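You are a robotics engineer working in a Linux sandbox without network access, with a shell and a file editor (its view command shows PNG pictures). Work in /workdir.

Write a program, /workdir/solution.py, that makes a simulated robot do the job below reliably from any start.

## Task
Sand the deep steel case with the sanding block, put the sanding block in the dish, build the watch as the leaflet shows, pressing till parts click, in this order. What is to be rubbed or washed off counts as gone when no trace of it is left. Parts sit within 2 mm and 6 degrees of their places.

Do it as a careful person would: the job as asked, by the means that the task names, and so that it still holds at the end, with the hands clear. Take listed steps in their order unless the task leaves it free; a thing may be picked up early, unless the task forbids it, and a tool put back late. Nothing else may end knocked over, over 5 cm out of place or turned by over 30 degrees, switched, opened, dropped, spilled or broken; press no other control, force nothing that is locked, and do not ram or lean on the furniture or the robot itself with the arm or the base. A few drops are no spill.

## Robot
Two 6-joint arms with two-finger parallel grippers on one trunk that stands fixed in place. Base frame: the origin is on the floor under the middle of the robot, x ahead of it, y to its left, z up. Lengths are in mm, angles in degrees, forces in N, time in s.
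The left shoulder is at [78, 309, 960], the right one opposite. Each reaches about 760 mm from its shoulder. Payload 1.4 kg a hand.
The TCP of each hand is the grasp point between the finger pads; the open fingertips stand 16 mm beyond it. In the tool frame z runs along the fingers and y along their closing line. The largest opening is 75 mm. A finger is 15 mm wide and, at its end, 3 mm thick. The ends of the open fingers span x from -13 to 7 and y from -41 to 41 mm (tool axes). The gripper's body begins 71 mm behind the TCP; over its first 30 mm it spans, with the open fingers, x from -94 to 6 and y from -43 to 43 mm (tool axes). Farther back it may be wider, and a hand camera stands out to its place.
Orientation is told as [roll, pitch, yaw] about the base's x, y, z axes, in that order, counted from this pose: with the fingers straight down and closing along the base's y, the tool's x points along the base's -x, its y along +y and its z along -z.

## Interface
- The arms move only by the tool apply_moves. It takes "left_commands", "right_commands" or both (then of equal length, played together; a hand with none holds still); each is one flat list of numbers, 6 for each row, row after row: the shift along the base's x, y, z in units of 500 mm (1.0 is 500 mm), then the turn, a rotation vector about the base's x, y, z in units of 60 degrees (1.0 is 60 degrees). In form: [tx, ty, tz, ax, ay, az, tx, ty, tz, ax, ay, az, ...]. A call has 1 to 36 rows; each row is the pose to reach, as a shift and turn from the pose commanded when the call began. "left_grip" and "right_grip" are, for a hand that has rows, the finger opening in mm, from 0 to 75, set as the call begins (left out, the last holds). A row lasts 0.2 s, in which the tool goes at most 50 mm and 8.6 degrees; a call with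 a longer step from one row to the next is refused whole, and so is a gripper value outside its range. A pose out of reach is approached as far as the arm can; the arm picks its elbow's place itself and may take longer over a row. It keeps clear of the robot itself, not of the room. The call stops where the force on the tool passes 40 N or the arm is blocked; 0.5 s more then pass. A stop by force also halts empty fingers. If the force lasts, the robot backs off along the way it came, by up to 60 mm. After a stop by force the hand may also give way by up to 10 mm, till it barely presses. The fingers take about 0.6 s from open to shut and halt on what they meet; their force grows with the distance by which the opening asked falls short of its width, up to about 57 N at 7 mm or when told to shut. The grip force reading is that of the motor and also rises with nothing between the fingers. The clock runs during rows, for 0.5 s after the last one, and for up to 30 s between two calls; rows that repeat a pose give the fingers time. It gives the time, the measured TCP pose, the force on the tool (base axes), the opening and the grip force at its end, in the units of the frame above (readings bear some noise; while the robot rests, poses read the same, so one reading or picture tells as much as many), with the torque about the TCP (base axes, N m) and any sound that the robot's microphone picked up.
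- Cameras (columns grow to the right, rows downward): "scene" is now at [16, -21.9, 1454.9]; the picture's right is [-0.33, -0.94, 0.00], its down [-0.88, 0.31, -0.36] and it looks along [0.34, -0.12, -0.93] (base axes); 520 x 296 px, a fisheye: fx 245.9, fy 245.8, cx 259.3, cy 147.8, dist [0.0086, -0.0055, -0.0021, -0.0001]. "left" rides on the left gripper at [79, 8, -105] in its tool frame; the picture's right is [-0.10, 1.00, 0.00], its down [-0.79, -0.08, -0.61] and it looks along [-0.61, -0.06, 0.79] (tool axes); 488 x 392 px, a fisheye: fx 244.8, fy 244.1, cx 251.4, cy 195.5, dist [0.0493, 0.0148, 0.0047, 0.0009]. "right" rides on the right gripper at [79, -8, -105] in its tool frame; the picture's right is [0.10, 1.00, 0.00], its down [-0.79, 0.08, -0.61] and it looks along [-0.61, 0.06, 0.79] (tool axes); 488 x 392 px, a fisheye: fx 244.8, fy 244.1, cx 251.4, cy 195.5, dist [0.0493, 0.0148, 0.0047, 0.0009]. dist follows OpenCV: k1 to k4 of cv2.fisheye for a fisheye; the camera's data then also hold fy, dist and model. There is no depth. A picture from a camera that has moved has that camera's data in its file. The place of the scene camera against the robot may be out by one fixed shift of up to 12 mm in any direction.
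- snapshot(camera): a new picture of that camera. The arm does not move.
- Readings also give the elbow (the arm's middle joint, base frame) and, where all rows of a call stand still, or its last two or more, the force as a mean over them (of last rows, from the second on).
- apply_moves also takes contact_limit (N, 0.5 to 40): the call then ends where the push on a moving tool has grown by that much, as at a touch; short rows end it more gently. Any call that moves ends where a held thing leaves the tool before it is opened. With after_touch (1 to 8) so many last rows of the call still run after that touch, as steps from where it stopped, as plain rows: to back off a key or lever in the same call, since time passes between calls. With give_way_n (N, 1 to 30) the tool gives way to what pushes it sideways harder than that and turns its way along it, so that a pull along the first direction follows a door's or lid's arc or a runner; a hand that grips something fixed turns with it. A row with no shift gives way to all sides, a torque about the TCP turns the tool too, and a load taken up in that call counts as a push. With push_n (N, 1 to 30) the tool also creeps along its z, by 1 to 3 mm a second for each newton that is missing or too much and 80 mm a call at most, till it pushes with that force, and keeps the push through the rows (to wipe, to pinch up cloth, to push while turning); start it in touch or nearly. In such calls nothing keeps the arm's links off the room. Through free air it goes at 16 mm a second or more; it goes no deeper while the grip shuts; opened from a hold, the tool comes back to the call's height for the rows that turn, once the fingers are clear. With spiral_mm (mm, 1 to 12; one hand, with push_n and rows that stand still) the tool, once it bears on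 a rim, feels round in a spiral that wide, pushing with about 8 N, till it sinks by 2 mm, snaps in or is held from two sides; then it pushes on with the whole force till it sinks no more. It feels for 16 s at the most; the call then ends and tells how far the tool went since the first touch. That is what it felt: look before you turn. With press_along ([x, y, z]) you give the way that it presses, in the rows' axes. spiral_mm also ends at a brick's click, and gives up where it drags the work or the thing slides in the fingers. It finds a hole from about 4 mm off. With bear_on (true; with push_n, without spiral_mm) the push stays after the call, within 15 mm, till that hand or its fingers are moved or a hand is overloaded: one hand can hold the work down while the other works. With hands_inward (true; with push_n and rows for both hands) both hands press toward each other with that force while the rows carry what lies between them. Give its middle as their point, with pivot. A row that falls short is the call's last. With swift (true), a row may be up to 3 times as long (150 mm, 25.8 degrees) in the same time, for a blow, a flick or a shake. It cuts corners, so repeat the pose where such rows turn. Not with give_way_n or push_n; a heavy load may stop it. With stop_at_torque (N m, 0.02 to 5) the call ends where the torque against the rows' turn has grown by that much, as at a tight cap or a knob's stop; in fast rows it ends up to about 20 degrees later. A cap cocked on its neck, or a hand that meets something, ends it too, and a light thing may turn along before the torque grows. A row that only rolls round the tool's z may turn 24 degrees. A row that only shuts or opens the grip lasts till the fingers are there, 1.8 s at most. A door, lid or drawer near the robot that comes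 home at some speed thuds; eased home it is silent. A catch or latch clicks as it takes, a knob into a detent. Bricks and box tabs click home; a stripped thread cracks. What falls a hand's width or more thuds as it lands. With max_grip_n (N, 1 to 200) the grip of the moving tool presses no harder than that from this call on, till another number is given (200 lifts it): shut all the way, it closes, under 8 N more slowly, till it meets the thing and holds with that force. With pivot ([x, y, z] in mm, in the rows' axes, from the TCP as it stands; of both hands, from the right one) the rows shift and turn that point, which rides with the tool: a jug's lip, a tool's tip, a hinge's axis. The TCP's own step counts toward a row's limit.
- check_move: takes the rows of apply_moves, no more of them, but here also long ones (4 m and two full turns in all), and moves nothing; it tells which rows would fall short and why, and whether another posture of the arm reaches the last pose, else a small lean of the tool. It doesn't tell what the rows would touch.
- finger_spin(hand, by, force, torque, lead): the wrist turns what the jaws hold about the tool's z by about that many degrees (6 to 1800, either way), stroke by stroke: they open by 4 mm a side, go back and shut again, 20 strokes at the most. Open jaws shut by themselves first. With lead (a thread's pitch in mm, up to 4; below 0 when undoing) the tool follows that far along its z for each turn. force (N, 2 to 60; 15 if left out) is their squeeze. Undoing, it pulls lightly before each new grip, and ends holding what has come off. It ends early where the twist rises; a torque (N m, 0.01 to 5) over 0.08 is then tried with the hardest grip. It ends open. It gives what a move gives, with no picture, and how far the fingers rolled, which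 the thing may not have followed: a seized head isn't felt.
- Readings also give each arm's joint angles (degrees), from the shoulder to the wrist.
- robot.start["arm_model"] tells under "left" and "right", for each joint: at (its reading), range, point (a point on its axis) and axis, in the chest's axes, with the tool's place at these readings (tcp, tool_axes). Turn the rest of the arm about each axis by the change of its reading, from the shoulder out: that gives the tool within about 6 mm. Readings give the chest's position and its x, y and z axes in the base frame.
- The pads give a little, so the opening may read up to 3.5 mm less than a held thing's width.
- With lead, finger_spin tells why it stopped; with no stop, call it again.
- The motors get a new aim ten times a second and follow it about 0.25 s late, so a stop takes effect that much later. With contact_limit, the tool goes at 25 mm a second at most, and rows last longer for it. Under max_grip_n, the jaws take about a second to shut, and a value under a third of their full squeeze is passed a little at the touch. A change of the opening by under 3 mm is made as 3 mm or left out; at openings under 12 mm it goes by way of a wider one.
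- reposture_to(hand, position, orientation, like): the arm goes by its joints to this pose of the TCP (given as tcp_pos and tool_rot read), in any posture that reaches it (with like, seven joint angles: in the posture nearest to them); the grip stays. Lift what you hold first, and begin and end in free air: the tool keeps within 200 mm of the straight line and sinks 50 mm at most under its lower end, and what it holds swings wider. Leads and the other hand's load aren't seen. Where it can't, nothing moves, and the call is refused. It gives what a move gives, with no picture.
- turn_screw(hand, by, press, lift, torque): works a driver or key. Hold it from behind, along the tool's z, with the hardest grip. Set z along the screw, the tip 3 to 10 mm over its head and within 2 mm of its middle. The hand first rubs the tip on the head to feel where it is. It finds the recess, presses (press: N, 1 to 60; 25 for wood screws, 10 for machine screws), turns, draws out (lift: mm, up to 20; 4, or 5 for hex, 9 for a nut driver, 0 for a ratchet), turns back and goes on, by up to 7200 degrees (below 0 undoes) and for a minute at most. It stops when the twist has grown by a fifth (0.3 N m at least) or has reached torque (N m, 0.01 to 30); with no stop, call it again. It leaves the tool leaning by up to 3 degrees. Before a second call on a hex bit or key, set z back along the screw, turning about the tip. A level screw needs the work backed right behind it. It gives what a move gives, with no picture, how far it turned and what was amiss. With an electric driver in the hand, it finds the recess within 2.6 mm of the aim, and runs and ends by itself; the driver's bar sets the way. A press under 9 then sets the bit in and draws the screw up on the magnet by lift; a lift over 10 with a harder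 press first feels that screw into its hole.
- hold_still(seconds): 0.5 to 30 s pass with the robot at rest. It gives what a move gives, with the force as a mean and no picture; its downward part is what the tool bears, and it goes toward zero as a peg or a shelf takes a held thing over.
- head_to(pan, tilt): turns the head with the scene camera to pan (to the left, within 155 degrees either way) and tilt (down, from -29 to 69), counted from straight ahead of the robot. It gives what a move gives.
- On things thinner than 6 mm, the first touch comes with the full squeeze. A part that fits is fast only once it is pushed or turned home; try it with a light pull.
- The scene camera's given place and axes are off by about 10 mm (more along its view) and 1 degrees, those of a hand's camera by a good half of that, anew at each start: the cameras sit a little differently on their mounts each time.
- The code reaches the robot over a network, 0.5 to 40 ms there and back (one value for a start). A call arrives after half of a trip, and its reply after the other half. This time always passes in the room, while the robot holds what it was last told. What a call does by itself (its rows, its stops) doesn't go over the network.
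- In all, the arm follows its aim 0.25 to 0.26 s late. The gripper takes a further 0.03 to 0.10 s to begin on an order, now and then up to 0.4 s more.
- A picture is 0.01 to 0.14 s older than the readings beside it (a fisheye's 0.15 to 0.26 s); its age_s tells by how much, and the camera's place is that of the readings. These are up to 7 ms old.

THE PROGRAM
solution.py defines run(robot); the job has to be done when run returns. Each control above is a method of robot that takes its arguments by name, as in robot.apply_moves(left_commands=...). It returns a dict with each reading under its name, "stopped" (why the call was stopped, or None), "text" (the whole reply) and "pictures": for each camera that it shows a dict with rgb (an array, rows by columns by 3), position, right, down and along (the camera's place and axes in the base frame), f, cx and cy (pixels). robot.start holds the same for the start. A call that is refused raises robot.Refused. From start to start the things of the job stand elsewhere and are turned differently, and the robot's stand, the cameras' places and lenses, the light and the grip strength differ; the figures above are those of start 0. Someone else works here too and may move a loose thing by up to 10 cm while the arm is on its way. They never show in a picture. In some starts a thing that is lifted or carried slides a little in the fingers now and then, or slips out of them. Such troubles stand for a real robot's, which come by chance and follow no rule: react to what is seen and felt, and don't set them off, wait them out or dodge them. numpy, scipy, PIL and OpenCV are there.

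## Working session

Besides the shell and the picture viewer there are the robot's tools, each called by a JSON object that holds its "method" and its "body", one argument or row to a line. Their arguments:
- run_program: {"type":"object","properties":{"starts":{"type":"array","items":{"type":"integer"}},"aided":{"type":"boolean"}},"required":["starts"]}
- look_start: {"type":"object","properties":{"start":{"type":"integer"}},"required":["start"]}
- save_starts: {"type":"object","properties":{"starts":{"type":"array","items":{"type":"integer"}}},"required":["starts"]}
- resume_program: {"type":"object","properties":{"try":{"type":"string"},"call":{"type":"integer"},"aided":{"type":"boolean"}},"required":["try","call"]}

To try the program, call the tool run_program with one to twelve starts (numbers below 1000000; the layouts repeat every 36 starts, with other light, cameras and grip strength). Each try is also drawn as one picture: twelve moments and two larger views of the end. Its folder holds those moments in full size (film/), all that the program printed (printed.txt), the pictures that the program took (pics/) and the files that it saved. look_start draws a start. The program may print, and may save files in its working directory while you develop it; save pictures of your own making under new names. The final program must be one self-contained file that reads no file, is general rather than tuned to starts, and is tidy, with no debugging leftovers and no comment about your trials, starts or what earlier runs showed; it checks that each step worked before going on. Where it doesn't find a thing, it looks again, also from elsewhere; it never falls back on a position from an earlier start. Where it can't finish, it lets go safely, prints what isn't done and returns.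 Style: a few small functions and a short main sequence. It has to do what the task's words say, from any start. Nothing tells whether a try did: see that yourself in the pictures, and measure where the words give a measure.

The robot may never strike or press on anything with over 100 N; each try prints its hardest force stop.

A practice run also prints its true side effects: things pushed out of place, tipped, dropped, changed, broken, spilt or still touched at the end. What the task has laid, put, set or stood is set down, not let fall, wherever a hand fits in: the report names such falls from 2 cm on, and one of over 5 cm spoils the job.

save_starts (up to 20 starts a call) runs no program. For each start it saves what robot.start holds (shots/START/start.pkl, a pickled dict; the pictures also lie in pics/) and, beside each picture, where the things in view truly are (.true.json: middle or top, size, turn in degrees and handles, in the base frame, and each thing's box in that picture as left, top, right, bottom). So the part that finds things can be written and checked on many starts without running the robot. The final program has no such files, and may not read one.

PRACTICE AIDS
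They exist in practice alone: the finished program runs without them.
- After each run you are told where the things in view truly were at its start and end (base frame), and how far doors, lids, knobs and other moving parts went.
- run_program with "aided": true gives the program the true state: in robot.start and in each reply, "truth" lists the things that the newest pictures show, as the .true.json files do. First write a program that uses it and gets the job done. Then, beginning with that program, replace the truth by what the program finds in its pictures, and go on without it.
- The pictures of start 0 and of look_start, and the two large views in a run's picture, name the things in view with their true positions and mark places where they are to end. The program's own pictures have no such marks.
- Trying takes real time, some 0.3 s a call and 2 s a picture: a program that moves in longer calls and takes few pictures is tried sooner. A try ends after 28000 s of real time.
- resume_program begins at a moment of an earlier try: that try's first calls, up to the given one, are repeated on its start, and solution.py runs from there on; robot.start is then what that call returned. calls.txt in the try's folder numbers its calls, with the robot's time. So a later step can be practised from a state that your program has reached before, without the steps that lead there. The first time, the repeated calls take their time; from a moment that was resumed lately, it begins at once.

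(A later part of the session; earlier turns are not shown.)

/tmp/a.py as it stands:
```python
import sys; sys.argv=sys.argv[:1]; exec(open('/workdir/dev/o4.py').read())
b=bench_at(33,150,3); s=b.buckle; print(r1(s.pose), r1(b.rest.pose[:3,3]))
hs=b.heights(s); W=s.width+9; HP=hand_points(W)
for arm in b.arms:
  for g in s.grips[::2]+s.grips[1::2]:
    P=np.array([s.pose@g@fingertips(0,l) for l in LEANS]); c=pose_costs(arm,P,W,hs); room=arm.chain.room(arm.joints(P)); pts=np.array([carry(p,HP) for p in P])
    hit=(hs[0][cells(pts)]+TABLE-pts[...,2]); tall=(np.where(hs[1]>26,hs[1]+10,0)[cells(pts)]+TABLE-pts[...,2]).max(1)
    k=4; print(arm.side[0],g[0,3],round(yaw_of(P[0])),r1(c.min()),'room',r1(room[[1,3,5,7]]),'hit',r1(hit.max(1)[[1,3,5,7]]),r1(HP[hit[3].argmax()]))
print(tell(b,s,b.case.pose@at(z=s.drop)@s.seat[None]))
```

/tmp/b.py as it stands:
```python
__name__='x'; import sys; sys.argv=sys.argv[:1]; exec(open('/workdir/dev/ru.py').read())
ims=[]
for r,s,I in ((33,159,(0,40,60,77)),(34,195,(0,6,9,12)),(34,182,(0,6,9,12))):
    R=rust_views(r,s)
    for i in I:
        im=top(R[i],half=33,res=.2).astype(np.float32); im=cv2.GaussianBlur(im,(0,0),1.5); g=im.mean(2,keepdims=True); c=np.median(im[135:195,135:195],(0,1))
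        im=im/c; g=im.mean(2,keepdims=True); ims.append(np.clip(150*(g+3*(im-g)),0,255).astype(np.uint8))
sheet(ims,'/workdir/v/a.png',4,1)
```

{"method": "run_program", "body": {
  "starts": [222,249,239,233,226,220],
  "aided": true
}}

```text
start 222: the program ran to its end; ended at 945 s after 358 calls; force stops 0; side effects: none; picture: runs/035_start222/film.png
truly, at the start (base frame, mm): sanding block middle [354.0, 69.0, 751.0], turned 73.0 degrees; deep steel case middle [422.0, 100.0, 768.0], turned -90.0 degrees; dish top [430.0, -125.0, 744.0], turned -90.0 degrees; movement ring middle [400.0, 319.0, 759.0], turned -122.0 degrees; dial movement middle [363.0, 260.0, 760.0], turned 168.0 degrees; domed watch glass middle [353.0, 349.0, 759.0], turned -122.0 degrees; fluted bezel middle [316.0, 289.0, 760.0], turned -122.0 degrees; buckle strap middle [237.0, -81.0, 748.0], turned 96.0 degrees; tail strap middle [322.0, -91.0, 759.0], turned -122.0 degrees; strap rest middle [303.0, -81.0, 748.0], turned -122.0 degrees; watch parts board middle [358.0, 304.0, 749.0], turned -122.0 degrees; dish middle [430.0, -125.0, 747.0], turned -90.0 degrees; red tin middle [340.0, -345.0, 752.0], turned -80.0 degrees; watch leaflet middle [629.0, 94.0, 873.0], turned -80.0 degrees; strap carton middle [460.0, -350.0, 749.0], turned -6.0 degrees
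truly, at the end (base frame, mm): sanding block middle [431.0, -133.0, 755.0], turned 90.0 degrees; deep steel case middle [422.0, 100.0, 768.0], turned -87.0 degrees; dish top [430.0, -125.0, 744.0], turned -90.0 degrees; dial movement middle [420.0, 99.0, 768.0], turned -88.0 degrees; domed watch glass middle [420.0, 99.0, 774.0], turned -110.0 degrees; fluted bezel middle [316.0, 289.0, 760.0], turned -122.0 degrees; buckle strap middle [237.0, -81.0, 748.0], turned 96.0 degrees; tail strap middle [322.0, -91.0, 759.0], turned -122.0 degrees; watch parts board middle [358.0, 304.0, 749.0], turned -122.0 degrees; parcel box left front ear middle [319.0, -442.0, 741.0], turned to -0.0 degrees (shut 90.0, open 0.0); red tin middle [340.0, -345.0, 752.0], turned -80.0 degrees; parcel box inner wall middle [271.0, -570.0, 741.0], turned to 0.0 degrees (shut 90.0, open 0.0); parcel box wall top middle [296.0, -570.0, 741.0], turned to -0.0 degrees (shut 90.0, open 0.0); parcel box left side middle [411.0, -442.0, 741.0], turned to 0.0 degrees (shut 90.0, open 0.0); parcel box front wall middle [321.0, -570.0, 741.0], turned to -0.0 degrees (shut 90.0, open 0.0); strap carton middle [460.0, -350.0, 749.0], turned -6.0 degrees
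truly, parts that move: parcel box left front ear turns from 90 (shut) to 0 (open) degrees: -0 at the start, -0 to -0 on the way, -0 at the end; parcel box left side turns from 90 (shut) to 0 (open) degrees: 0 at the start, 0 to 0 on the way, 0 at the end; parcel box wall top turns from 90 (shut) to 0 (open) degrees: -0 at the start, -0 to -0 on the way, -0 at the end; parcel box front wall turns from 90 (shut) to 0 (open) degrees: -0 at the start, -0 to -0 on the way, -0 at the end; parcel box inner wall turns from 90 (shut) to 0 (open) degrees: 0 at the start, 0 to 0 on the way, 0 at the end; parcel box left back ear turns from 90 (shut) to 0 (open) degrees: 0 at the start, 0 to 0 on the way, 0 at the end
CRASH KeyError: "local variable ''rim'' is not defined"

start 249: the program ran to its end; ended at 918 s after 348 calls; force stops 0; side effects: ww bezel is still touched; picture: runs/035_start249/film.png
truly, at the start (base frame, mm): sanding block middle [287.0, -17.0, 751.0], turned 163.0 degrees; deep steel case middle [422.0, 50.0, 768.0], turned -90.0 degrees; dish top [430.0, -175.0, 744.0], turned -90.0 degrees; movement ring middle [357.0, 224.0, 759.0], turned -94.0 degrees; dial movement middle [352.0, 154.0, 760.0], turned -164.0 degrees; domed watch glass middle [302.0, 228.0, 759.0], turned -94.0 degrees; fluted bezel middle [297.0, 158.0, 760.0], turned -94.0 degrees; buckle strap middle [381.0, -145.0, 749.0], turned 90.0 degrees; tail strap middle [312.0, -162.0, 759.0], turned -95.0 degrees; strap rest middle [290.0, -162.0, 748.0], turned -95.0 degrees; dish middle [430.0, -175.0, 747.0], turned -90.0 degrees; watch parts board middle [327.0, 191.0, 749.0], turned -94.0 degrees; watch leaflet middle [620.0, -96.0, 873.0], turned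 -96.0 degrees; red tin middle [340.0, -395.0, 752.0], turned -80.0 degrees; strap carton middle [460.0, -400.0, 749.0], turned -6.0 degrees
truly, at the end (base frame, mm): sanding block middle [430.0, -178.0, 755.0], turned -60.0 degrees; deep steel case middle [422.0, 51.0, 768.0], turned -86.0 degrees; dish top [430.0, -175.0, 744.0], turned -90.0 degrees; dial movement middle [420.0, 50.0, 768.0], turned -86.0 degrees; domed watch glass middle [420.0, 51.0, 774.0], turned -90.0 degrees; fluted bezel middle [419.0, 52.0, 791.0], turned -89.0 degrees; buckle strap middle [381.0, -145.0, 749.0], turned 90.0 degrees; tail strap middle [312.0, -162.0, 759.0], turned -95.0 degrees; watch parts board middle [327.0, 191.0, 749.0], turned -94.0 degrees; red tin middle [340.0, -395.0, 752.0], turned -80.0 degrees; parcel box left front ear middle [318.0, -492.0, 741.0], turned to -0.0 degrees (shut 90.0, open 0.0); dish middle [430.0, -175.0, 747.0], turned -90.0 degrees; watch leaflet middle [620.0, -96.0, 873.0], turned -96.0 degrees; parcel box left side middle [411.0, -492.0, 741.0], turned to 0.0 degrees (shut 90.0, open 0.0); strap rest middle [290.0, -162.0, 748.0], turned -95.0 degrees; parcel box inner wall middle [271.0, -620.0, 741.0], turned to 0.0 degrees (shut 90.0, open 0.0)
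truly, parts that move: parcel box left front ear turns from 90 (shut) to 0 (open) degrees: -0 at the start, -0 to -0 on the way, -0 at the end; parcel box left side turns from 90 (shut) to 0 (open) degrees: 0 at the start, 0 to 0 on the way, 0 at the end; parcel box inner wall turns from 90 (shut) to 0 (open) degrees: 0 at the start, 0 to 0 on the way, 0 at the end; parcel box wall top turns from 90 (shut) to 0 (open) degrees: -0 at the start, -0 to -0 on the way, -0 at the end; parcel box front wall turns from 90 (shut) to 0 (open) degrees: -0 at the start, -0 to -0 on the way, -0 at the end; parcel box left back ear turns from 90 (shut) to 0 (open) degrees: 0 at the start, 0 to 0 on the way, 0 at the end
CRASH KeyError: "local variable ''rim'' is not defined"

start 239: the program ran to its end; ended at 616 s after 198 calls; force stops 0; side effects: ww block is still touched; picture: runs/035_start239/film.png
truly, at the start (base frame, mm): sanding block middle [313.0, 18.0, 751.0], turned -117.0 degrees; deep steel case middle [472.0, 0.0, 768.0], turned -90.0 degrees; dish top [513.0, -209.0, 744.0], turned -109.0 degrees; movement ring middle [504.0, 255.0, 759.0], turned -103.0 degrees; dial movement middle [489.0, 187.0, 760.0], turned -173.0 degrees; domed watch glass middle [450.0, 267.0, 759.0], turned -103.0 degrees; fluted bezel middle [434.0, 199.0, 760.0], turned -103.0 degrees; buckle strap middle [496.0, -202.0, 752.0], turned 37.0 degrees; tail strap middle [386.0, -137.0, 759.0], turned -93.0 degrees; strap rest middle [364.0, -136.0, 748.0], turned -93.0 degrees; dish middle [513.0, -209.0, 747.0], turned -109.0 degrees; watch parts board middle [469.0, 227.0, 749.0], turned -103.0 degrees
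truly, at the end (base frame, mm): sanding block middle [462.0, -1.0, 797.0], turned 175.0 degrees; deep steel case middle [472.0, 0.0, 768.0], turned -96.0 degrees; dish top [513.0, -209.0, 744.0], turned -109.0 degrees; movement ring middle [504.0, 255.0, 759.0], turned -103.0 degrees; dial movement middle [489.0, 187.0, 760.0], turned -173.0 degrees; domed watch glass middle [450.0, 267.0, 759.0], turned -103.0 degrees; fluted bezel middle [434.0, 199.0, 760.0], turned -103.0 degrees; buckle strap middle [362.0, 66.0, 742.0], turned -30.0 degrees; tail strap middle [386.0, -137.0, 759.0], turned -93.0 degrees; strap rest middle [364.0, -136.0, 748.0], turned -93.0 degrees; dish middle [513.0, -209.0, 747.0], turned -109.0 degrees; watch parts board middle [469.0, 227.0, 749.0], turned -103.0 degrees; watch leaflet middle [716.0, -117.0, 873.0], turned -101.0 degrees
truly, parts that move: parcel box left front ear turns from 90 (shut) to 0 (open) degrees: -0 at the start, -0 to -0 on the way, -0 at the end; parcel box left side turns from 90 (shut) to 0 (open) degrees: 0 at the start, 0 to 0 on the way, 0 at the end; parcel box inner wall turns from 90 (shut) to 0 (open) degrees: 0 at the start, 0 to 0 on the way, 0 at the end; parcel box wall top turns from 90 (shut) to 0 (open) degrees: -0 at the start, -0 to -0 on the way, -0 at the end; parcel box front wall turns from 90 (shut) to 0 (open) degrees: -0 at the start, -0 to -0 on the way, -0 at the end; parcel box left back ear turns from 90 (shut) to 0 (open) degrees: 0 at the start, 0 to 0 on the way, 0 at the end
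CRASH KeyError: "local variable ''rim'' is not defined"

start 233: the program ran to its end; ended at 122 s after 31 calls; force stops 0; side effects: none; picture: runs/035_start233/film.png
truly, at the start (base frame, mm): sanding block middle [510.0, 44.0, 751.0], turned 124.0 degrees; deep steel case middle [572.0, 0.0, 768.0], turned -90.0 degrees; dish top [580.0, -225.0, 744.0], turned -90.0 degrees; movement ring middle [522.0, 236.0, 759.0], turned -57.0 degrees; dial movement middle [561.0, 177.0, 760.0], turned -127.0 degrees; domed watch glass middle [476.0, 205.0, 759.0], turned -57.0 degrees; fluted bezel middle [514.0, 147.0, 760.0], turned -57.0 degrees; buckle strap middle [466.0, -45.0, 742.0], turned -137.0 degrees; tail strap middle [467.0, -240.0, 759.0], turned -64.0 degrees; strap rest middle [448.0, -251.0, 748.0], turned -64.0 degrees
truly, at the end (base frame, mm): sanding block middle [510.0, 44.0, 751.0], turned 124.0 degrees; deep steel case middle [572.0, 0.0, 768.0], turned -90.0 degrees; dish top [580.0, -225.0, 744.0], turned -90.0 degrees; movement ring middle [522.0, 236.0, 759.0], turned -57.0 degrees; dial movement middle [561.0, 177.0, 760.0], turned -127.0 degrees; domed watch glass middle [476.0, 205.0, 759.0], turned -57.0 degrees; fluted bezel middle [514.0, 147.0, 760.0], turned -57.0 degrees; buckle strap middle [466.0, -45.0, 742.0], turned -137.0 degrees; tail strap middle [467.0, -240.0, 759.0], turned -64.0 degrees; red tin middle [490.0, -445.0, 752.0], turned -80.0 degrees; parcel box left front ear middle [469.0, -542.0, 741.0], turned to -0.0 degrees (shut 90.0, open 0.0); strap rest middle [448.0, -251.0, 748.0], turned -64.0 degrees; parcel box inner wall middle [422.0, -670.0, 741.0], turned to 0.0 degrees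 (shut 90.0, open 0.0); parcel box wall top middle [446.0, -670.0, 741.0], turned to -0.0 degrees (shut 90.0, open 0.0); parcel box front wall middle [471.0, -670.0, 741.0], turned to -0.0 degrees (shut 90.0, open 0.0); parcel box left side middle [562.0, -542.0, 741.0], turned to 0.0 degrees (shut 90.0, open 0.0)
truly, parts that move: parcel box left front ear turns from 90 (shut) to 0 (open) degrees: -0 at the start, -0 to -0 on the way, -0 at the end; parcel box inner wall turns from 90 (shut) to 0 (open) degrees: 0 at the start, 0 to 0 on the way, 0 at the end; parcel box left side turns from 90 (shut) to 0 (open) degrees: 0 at the start, 0 to 0 on the way, 0 at the end; parcel box wall top turns from 90 (shut) to 0 (open) degrees: -0 at the start, -0 to -0 on the way, -0 at the end; parcel box front wall turns from 90 (shut) to 0 (open) degrees: -0 at the start, -0 to -0 on the way, -0 at the end; parcel box left back ear turns from 90 (shut) to 0 (open) degrees: 0 at the start, 0 to 0 on the way, 0 at the end
CRASH KeyError: "local variable ''rim'' is not defined"

start 226: the program ran to its end; ended at 1504 s after 685 calls; force stops 0; side effects: none; picture: runs/035_start226/film.png
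truly, at the start (base frame, mm): sanding block middle [356.0, -46.0, 751.0], turned -24.0 degrees; deep steel case middle [472.0, -50.0, 768.0], turned -90.0 degrees; dish top [480.0, -275.0, 744.0], turned -90.0 degrees; movement ring middle [391.0, 200.0, 759.0], turned -58.0 degrees; dial movement middle [428.0, 140.0, 760.0], turned -128.0 degrees; domed watch glass middle [343.0, 170.0, 759.0], turned -58.0 degrees; fluted bezel middle [380.0, 111.0, 760.0], turned -58.0 degrees; buckle strap middle [330.0, -105.0, 750.0], turned 5.0 degrees; tail strap middle [391.0, -152.0, 759.0], turned -82.0 degrees; strap rest middle [369.0, -156.0, 748.0], turned -82.0 degrees; watch parts board middle [386.0, 155.0, 749.0], turned -58.0 degrees; dish middle [480.0, -275.0, 747.0], turned -90.0 degrees; red tin middle [390.0, -495.0, 752.0], turned -80.0 degrees; watch leaflet middle [718.0, -167.0, 873.0], turned -95.0 degrees
truly, at the end (base frame, mm): sanding block middle [482.0, -282.0, 755.0], turned 90.0 degrees; deep steel case middle [472.0, -51.0, 768.0], turned -88.0 degrees; dish top [480.0, -275.0, 744.0], turned -90.0 degrees; dial movement middle [470.0, -51.0, 768.0], turned -88.0 degrees; domed watch glass middle [470.0, -51.0, 774.0], turned -56.0 degrees; fluted bezel middle [470.0, -51.0, 775.0], turned -177.0 degrees; buckle strap middle [470.0, 16.0, 764.0], turned -90.0 degrees; tail strap middle [391.0, -152.0, 759.0], turned -82.0 degrees; strap rest middle [369.0, -156.0, 748.0], turned -82.0 degrees; watch parts board middle [384.0, 155.0, 749.0], turned -59.0 degrees; dish middle [480.0, -275.0, 747.0], turned -90.0 degrees; watch leaflet middle [718.0, -167.0, 873.0], turned -95.0 degrees
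truly, parts that move: parcel box left front ear turns from 90 (shut) to 0 (open) degrees: -0 at the start, -0 to -0 on the way, -0 at the end; parcel box left side turns from 90 (shut) to 0 (open) degrees: 0 at the start, 0 to 0 on the way, 0 at the end; parcel box left back ear turns from 90 (shut) to 0 (open) degrees: 0 at the start, 0 to 0 on the way, 0 at the end; parcel box inner wall turns from 90 (shut) to 0 (open) degrees: 0 at the start, 0 to 0 on the way, 0 at the end
the fingers missed the buckle strap
CRASH KeyError: "local variable ''rim'' is not defined"

start 220: the program ran to its end; ended at 335 s after 96 calls; force stops 0; side effects: ww block is still touched; picture: runs/035_start220/film.png
truly, at the start (base frame, mm): sanding block middle [355.0, -197.0, 751.0], turned -165.0 degrees; deep steel case middle [522.0, -100.0, 768.0], turned -90.0 degrees; dish top [530.0, -325.0, 744.0], turned -90.0 degrees; movement ring middle [444.0, 130.0, 759.0], turned -93.0 degrees; dial movement middle [440.0, 61.0, 760.0], turned -163.0 degrees; domed watch glass middle [388.0, 133.0, 759.0], turned -93.0 degrees; fluted bezel middle [384.0, 63.0, 760.0], turned -93.0 degrees; buckle strap middle [355.0, -288.0, 753.0], turned 7.0 degrees; tail strap middle [428.0, -305.0, 759.0], turned -90.0 degrees; strap rest middle [406.0, -306.0, 748.0], turned -90.0 degrees; dish middle [530.0, -325.0, 747.0], turned -90.0 degrees; watch parts board middle [414.0, 97.0, 749.0], turned -93.0 degrees
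truly, at the end (base frame, mm): sanding block middle [514.0, -98.0, 800.0], turned -177.0 degrees; deep steel case middle [522.0, -100.0, 768.0], turned -86.0 degrees; dish top [530.0, -325.0, 744.0], turned -90.0 degrees; movement ring middle [444.0, 130.0, 759.0], turned -93.0 degrees; dial movement middle [440.0, 61.0, 760.0], turned -163.0 degrees; domed watch glass middle [388.0, 133.0, 759.0], turned -93.0 degrees; fluted bezel middle [384.0, 63.0, 760.0], turned -93.0 degrees; buckle strap middle [355.0, -288.0, 753.0], turned 7.0 degrees; tail strap middle [428.0, -305.0, 759.0], turned -90.0 degrees; watch leaflet middle [701.0, -178.0, 873.0], turned -89.0 degrees; watch parts board middle [414.0, 97.0, 749.0], turned -93.0 degrees; dish middle [530.0, -325.0, 747.0], turned -90.0 degrees; strap rest middle [406.0, -306.0, 748.0], turned -90.0 degrees
truly, parts that move: parcel box left front ear turns from 90 (shut) to 0 (open) degrees: -0 at the start, -0 to -0 on the way, -0 at the end; parcel box left side turns from 90 (shut) to 0 (open) degrees: 0 at the start, 0 to 0 on the way, 0 at the end; parcel box left back ear turns from 90 (shut) to 0 (open) degrees: 0 at the start, 0 to 0 on the way, 0 at the end
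CRASH KeyError: "local variable ''rim'' is not defined"
```

```bash
cd /workdir && cat dev/harness.py && cat mk.sh && wc -l src/*.py
```

```text
# ================================================================== DEV HARNESS
import resource, pickle, builtins, functools, time, traceback
np.set_printoptions(linewidth=220, suppress=True, formatter={'float': lambda x: f'{x:g}'})
_out = open('log.txt', 'w'); LOG = []; TRUTH = {}; CLOCK = [0]; DEPTH = [0]; BENCH = []; SPY = []; QUIET = [True]; CALLS = [0]
def r1(x): return np.round(x, 1)
def r2(x): return np.round(x, 2)
def say(*a): builtins.print(f'{CLOCK[0]:6.1f}', ' ' * DEPTH[0], *a, file=_out, flush=True)
def print(*a): say('PRINT', *a); builtins.print(*a)
def P(T):
    h = BENCH[0].holder.pose if BENCH else None; p = T[:3, 3] - (0 if T[2, 3] < 300 else (0, 0, TABLE) if h is None else h[:3, 3])
    return f'({p[0]:.1f} {p[1]:.1f} {p[2]:.1f} y{yaw_of(T):.1f} t{min(tilt_of(T),180-tilt_of(T)):.1f})'
def show(x):
    if isinstance(x, Thing): return x.name
    if isinstance(x, Arm): return x.side
    if isinstance(x, View): return f'#{getattr(x,"index","?")}'
    if isinstance(x, np.ndarray): return P(x) if x.shape == (4, 4) else str(r2(x)) if x.size < 8 else '.'
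    if isinstance(x, (list, tuple)): return '[' + ' '.join(map(show, x)) + ']' if len(x) < 5 else '.'
    if isinstance(x, (float, np.floating)): return f'{x:.2f}'
    return str(x) if isinstance(x, (int, str, bool, np.bool_, type(None))) else '.'
def traced(f, name, quiet=False):
    @functools.wraps(f)
    def g(*a, **k):
        if not quiet: say('>', name, *[show(x) for x in a if show(x) != '.'], f'@{CALLS[0]}')
        DEPTH[0] += 1
        try: r = f(*a, **k)
        except Exception as e: DEPTH[0] -= 1; say('!', name, repr(e)); raise
        DEPTH[0] -= 1
        if quiet: say('=', name, *[show(x) for x in a if show(x) != '.'], '->', show(r))
        elif r is not None: say('<', name, show(r))
        return r
    return g
NAMES = {'holder': 'deep steel case', 'case': 'deep steel case', 'parts board': 'watch parts board', 'dial': 'dial movement', 'glass': 'domed watch glass', 'bezel': 'fluted bezel'}
MID = {'glass': 2.6, 'movement ring': 2.25, 'dial': 3.6, 'bezel': 3.5, 'sanding block': 11, 'dish': 7.2, 'parts board': 9.5, 'strap rest': 8.5}
def true_text(name, pose=None):
    t = SPY[0].seen.get(NAMES.get(name, name))
    if not t or 'centre' not in t: return ''
    if pose is None or not HOLDER or BENCH[0].holder.pose is None: return f"T[{t['centre'][0]:.0f} {t['centre'][1]:.0f} {t['foot_top_z'][0]-740:.0f}..{t['foot_top_z'][1]-740:.0f} yaw {t.get('yaw')} tilt {t.get('tilt')}]"
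    mid = carry(pose, {'tail strap': (56.7, 0, 1.8), 'buckle strap': (42.7, 0, 2), 'case': (2.2, 0, 5.9)}.get(name, (0, 0, MID.get(name, 0))))
    rel = np.array(t['centre']) - HOLDER[0]; err = mid - BENCH[0].holder.pose[:3, 3] - rel
    dy = wrap(yaw_of(pose) - t.get('yaw', 0) - {'dial': 90, 'case': 90, 'buckle strap': 180}.get(name, 0))
    if name not in ('dial', 'tail strap', 'buckle strap'): dy = (dy + 90) % 180 - 90
    ytxt = '' if name in ('glass', 'bezel', 'movement ring') else f' {dy:.1f}d'
    return f"T[{rel[0]:.0f} {rel[1]:.0f} {t['foot_top_z'][0]-740:.0f}..{t['foot_top_z'][1]-740:.0f} y{t.get('yaw'):.0f} t{t.get('tilt'):.0f}] E[{err[0]:.1f} {err[1]:.1f} {err[2]:.1f}{ytxt}]"
HOLDER = []
class Spy:
    def __init__(s, robot): s.robot = robot; s.start = robot.start; s.Refused = robot.Refused; s.truth(robot.start); SPY.append(s)
    def truth(s, d):
        s.seen = {t['name']: t for t in d.get('truth') or [] if 'centre' in t or 'top' in t}; TRUTH.update(s.seen)
        c = s.seen.get('deep steel case')
        if c and not HOLDER: HOLDER.append(np.array([round((c['centre'][0] - 22) / 50) * 50 + 19.8, round(c['centre'][1] / 50) * 50, 740]))
    def snapshot(s, **k):
        d = s.robot.snapshot(**k); s.truth(d); CALLS[0] += 1; return d
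    def hold_still(s, **k):
        d = s.robot.hold_still(**k); CLOCK[0] = d['clock']; CALLS[0] += 1
        if 'heard' in d['text']: say('   TEXT', [l for l in d['text'].split('\n') if 'heard' in l])
        return d
    def apply_moves(s, **k):
        if CLOCK[0] > CLOCK_LIMIT: raise RuntimeError('clock limit')
        d = s.robot.apply_moves(**k); CLOCK[0] = d['clock']; s.last = d; CALLS[0] += 1
        extra = [l for l in d['text'].split('\n') if not l.startswith(('left_', 'right_', 'chest', 'head', 'clock', 'left joints', 'right joints', 'stops so far')) and 'joints allow' not in l]
        side = 'left' if 'left_commands' in k else 'right'
        if extra: say('   TEXT', extra, d[side + '_wrist_force'], 'width', d[side + '_grip_width'])
        return d
_look = Arm.look
def look(s, *a, **k):
    v = _look(s, *a, **k); v.index = len(LOG); st = [f.name for f in traceback.extract_stack()]
    v.entry = dict(pic=v.picture, side=s.side, read=s.read, errors=s.errors, angles=s.angles, mount=s.mount, width=s.width, balance=s.balance, aim=s.aim,
        truth=dict(s.robot.seen), clock=CLOCK[0], tag='/'.join(n for n in st[-14:] if n in TAGS), load=s.load and s.load.name, held=s.held, fits=[], pose=v.pose,
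        things={t.name: t.pose for t in BENCH[0].things})
    LOG.append(v.entry); return v
Arm.look = look
_fit = View.fit
def fit(s, thing, guess, *a, **k):
    r = _fit(s, thing, guess, *a, **k); q, pose, _ = r
    if hasattr(s, 'entry'):
        s.entry['fits'].append((thing.name, guess, pose, q, s.pose)); d = inv(guess) @ pose; s.last_fit = (q, d)
    return r
View.fit = fit
_init = Bench.__init__
def init(s, robot): BENCH.append(s); _init(s, robot)
Bench.__init__ = init
def dtext(d): return f'{r1(d[:3,3])}{r1(turn_of(d))}'
_blook = Bench.look
def blook(s, arm):
    e0 = arm.pose; h0 = arm.held; v = _blook(s, arm); F = v.entry['fits']; h = [f for f in F if f[0] == 'holder']
    v.entry.update(pose=v.pose, balance=v.balance)
    if arm.load: F = [f for f in F if f[0] == arm.load.name]
    txt = f'look #{v.index} {arm.side} {P(arm.pose @ at(z=16))} holder {max([f[3] for f in h], default=0):.2f} shift {r1(arm.pose[:3,3]-e0[:3,3])}'
    if arm.load: txt += f' | load q {F[-1][3]:.2f} d {dtext(inv(h0) @ arm.held)} at {P(arm.load.pose)} {true_text(arm.load.name, arm.load.pose)}'
    say(txt); return v
Bench.look = blook
_bfit = Bench.fit; SCORES = []
def bfit(s, view, thing, guess, *a):
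    r = _bfit(s, view, thing, guess, *a); r[1] is None or SCORES.append((r[0], view.last_fit[0] if hasattr(view, 'last_fit') else 0, r[1], view.index)); return r
Bench.fit = bfit
_detect = Bench.detect
def detect(s, views, thing, anywhere=True):
    del SCORES[:]; old = thing.pose; r = _detect(s, views, thing, anywhere); S = sorted(SCORES, key=lambda f: -f[0])
    if S and not anywhere and not any(n in [f.name for f in traceback.extract_stack()] for n in ('take', 'land', 'lay_on_case')) : pass
    elif S and not anywhere and norm(thing.middle - BENCH[0].active.pose[:3, 3]) > 60: pass
    elif S:
        nxt = [f[0] for f in S if apart(f[2], S[0][2]) > 10][:1]
        say(f'  detect {thing.name} {"any" if anywhere else ""} {"ok" if r else "NO"} #{S[0][3]} {S[0][0]:.2f} q {S[0][1]:.2f} next {r2(nxt)} {P(S[0][2])}', true_text(thing.name, S[0][2]))
    else: say(f'  detect {thing.name} nothing')
    return r
Bench.detect = detect
_wc = watch_case
def watch_case(b, *a):
    v = _wc(b, *a); say('  case', P(b.case.pose), true_text('case', b.case.pose)); return v
_arrive = Arm.arrive
def arrive(s, pose, *a):
    _arrive(s, pose, *a); say('  arrive', r1((s.pose @ at(z=16))[:3, 3] - (pose @ at(z=16))[:3, 3]), 'F', SPY[0].last[s.side + '_wrist_force'])
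Arm.arrive = arrive
_route = route
def route(bench, thing, *a):
    t = time.process_time(); arm, hold, goal = _route(bench, thing, *a)
    say(f'route {thing.name} {arm.side} tool {P(thing.pose @ hold)} lean {-np.degrees(np.arcsin(hold[2,0])):.0f} goal {show(goal)} cpu {time.process_time()-t:.1f}'); return arm, hold, goal
TAGS = 'survey search look_at hover take land let_go set_aside fetch press rust_map rub sand_once sand clear_dish put_block_away drop_in click_in pinch fit_cover straighten fit_strap finish'.split()
for _n in TAGS:
    if _n in globals() and _n not in ('look_at', 'hover', 'fetch'): globals()[_n] = traced(globals()[_n], _n)
TAGS += ['settle', 'lay_on_case']
_rm = rust_map; RUST = []
def rust_map(b):
    m = _rm(b); RUST.append(m); say('RUST', r2(fftconvolve(np.pad(m, 3), RUST[0][::-1, ::-1], 'valid').max() / (RUST[0] ** 2).sum())); return m
_play = Arm.play
def play(s, aims, *a, **k):
    r = _play(s, aims, *a, **k)
    if len(aims) == 35:
        L = traceback.sys._getframe(1).f_locals; rel = inv(L['rim']) @ s.pose @ s.held
        say('stroke', r1(rel[:3, 3]), r1(turn_of(rel))[:2], r1(L['along']), r1(L['drags'][L['side']]), SPY[0].last[s.side + '_wrist_force'])
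    return r
Arm.play = play
def tr(tag):
    S = SPY[0].seen; out = []
    for n in ('deep steel case', 'dial movement', 'domed watch glass', 'fluted bezel', 'buckle strap', 'tail strap'):
        t = S.get(n)
        if t and HOLDER and norm((t['centre'] - HOLDER[0])[:2]) < (100 if 'strap' in n else 30):
            c = np.subtract(t['centre'], HOLDER[0]); z = np.subtract(t['foot_top_z'], 740)
            out.append(f"{n.split()[0 if 'strap' in n or 'dial' in n else -1]} {c[0]:.0f},{c[1]:.0f} y{t['yaw']:.0f} t{t['tilt']:.0f} z{z[0]:.0f}..{z[1]:.0f}")
    say('TR', tag, ' | '.join(out))
_press = press
def press(b, part, *a):
    tr('before'); _press(b, part, *a); b.active.look(); tr(f'after clicks {b.clicks}')
STATES = []; STEP = [0]; _persist = persist
def state_of(b):
    return dict(call=CALLS[0], step=STEP[0], clock=CLOCK[0], holder=HOLDER[:], start=b.start0, bare=np.packbits(b.bare), active=b.active and b.active.side,
        loose=[t.name for t in b.parts], things={t.name: {k: v for k, v in vars(t).items() if k in ('pose', 'fitted')} for t in b.things},
        arms=[{k: (v and v.name if k == 'load' else list(v) if isinstance(v, list) else v) for k, v in vars(a).items() if k not in ('robot', 'chain')} for a in b.arms])
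def persist(step, *a, **k):
    if [f.name for f in traceback.extract_stack()].count('persist') > 1 or traceback.extract_stack()[-2].name != 'run': return _persist(step, *a, **k)
    STEP[0] += 1
    if RESUME and STEP[0] < RESUME['step']: return
    if STEP[0] > LAST_STEP: return
    STATES.append(state_of(BENCH[0])); say(f'STEP {STEP[0]} @{CALLS[0]}')
    return _persist(step, *a, **k)
RESUME = None; LAST_STEP = 99; CLOCK_LIMIT = 2600
_init2 = Bench.__init__
def init2(s, robot):
    if not RESUME:
        s.start0 = {k: v for k, v in robot.start.items() if k in ('arm_model', 'chest position')}; return _init2(s, robot)
    R = RESUME; robot.start = {**robot.start, **R['start'], 'pictures': {'left': 0, 'right': 0}}; s.start0 = R['start']
    f, n = Arm.find_mount, Arm.note; Arm.find_mount = lambda a, p: None; Arm.note = lambda a, r: setattr(a, 'read', None)
    _init2(s, robot); Arm.find_mount, Arm.note = f, n
    T = {t.name: t for t in s.things}; HOLDER[:] = R['holder']; CALLS[0] = R['call']; CLOCK[0] = R['clock']
    for n, d in R['things'].items(): vars(T[n]).update(d)
    for a, d in zip(s.arms, R['arms']): vars(a).update({'clicks': 0, 'lags': [], **d}); a.load = a.load and T[a.load]
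    s.parts = [T[n] for n in R['loose']]; s.bare = np.unpackbits(R['bare'])[:s.bare.size].reshape(s.bare.shape); s.active = next((a for a in s.arms if a.side == R['active']), None)
Bench.__init__ = init2
_run = run
def run(robot):
    t = time.process_time()
    try: _run(Spy(robot))
    except Exception: say(traceback.format_exc()); builtins.print('CRASH', traceback.format_exc().splitlines()[-1])
    finally:
        say('END cpu', time.process_time() - t)
        say('MAXRSS MB', resource.getrusage(resource.RUSAGE_SELF).ru_maxrss // 1024)
        pickle.dump(LOG, open('log.pkl', 'wb')); pickle.dump(STATES, open('states.pkl', 'wb'))
#!/bin/bash
# ./mk.sh            -> clean solution.py
# ./mk.sh a.py b.py  -> src + dev/a.py + harness + dev/b.py ... ("H" stands for the harness)
cd /workdir; cat src/*.py > solution.py
for f in "$@"; do if [ $f = H ]; then cat dev/harness.py; else cat dev/$f; fi >> solution.py; done
python3 -m py_compile solution.py && wc -l solution.py
   94 src/10_geometry.py
  103 src/20_shapes.py
   98 src/25_things.py
  166 src/30_view.py
  119 src/35_search.py
  247 src/40_arm.py
  155 src/50_bench.py
  104 src/60_plan.py
  198 src/70_handle.py
  223 src/80_job.py
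 1507 total
```

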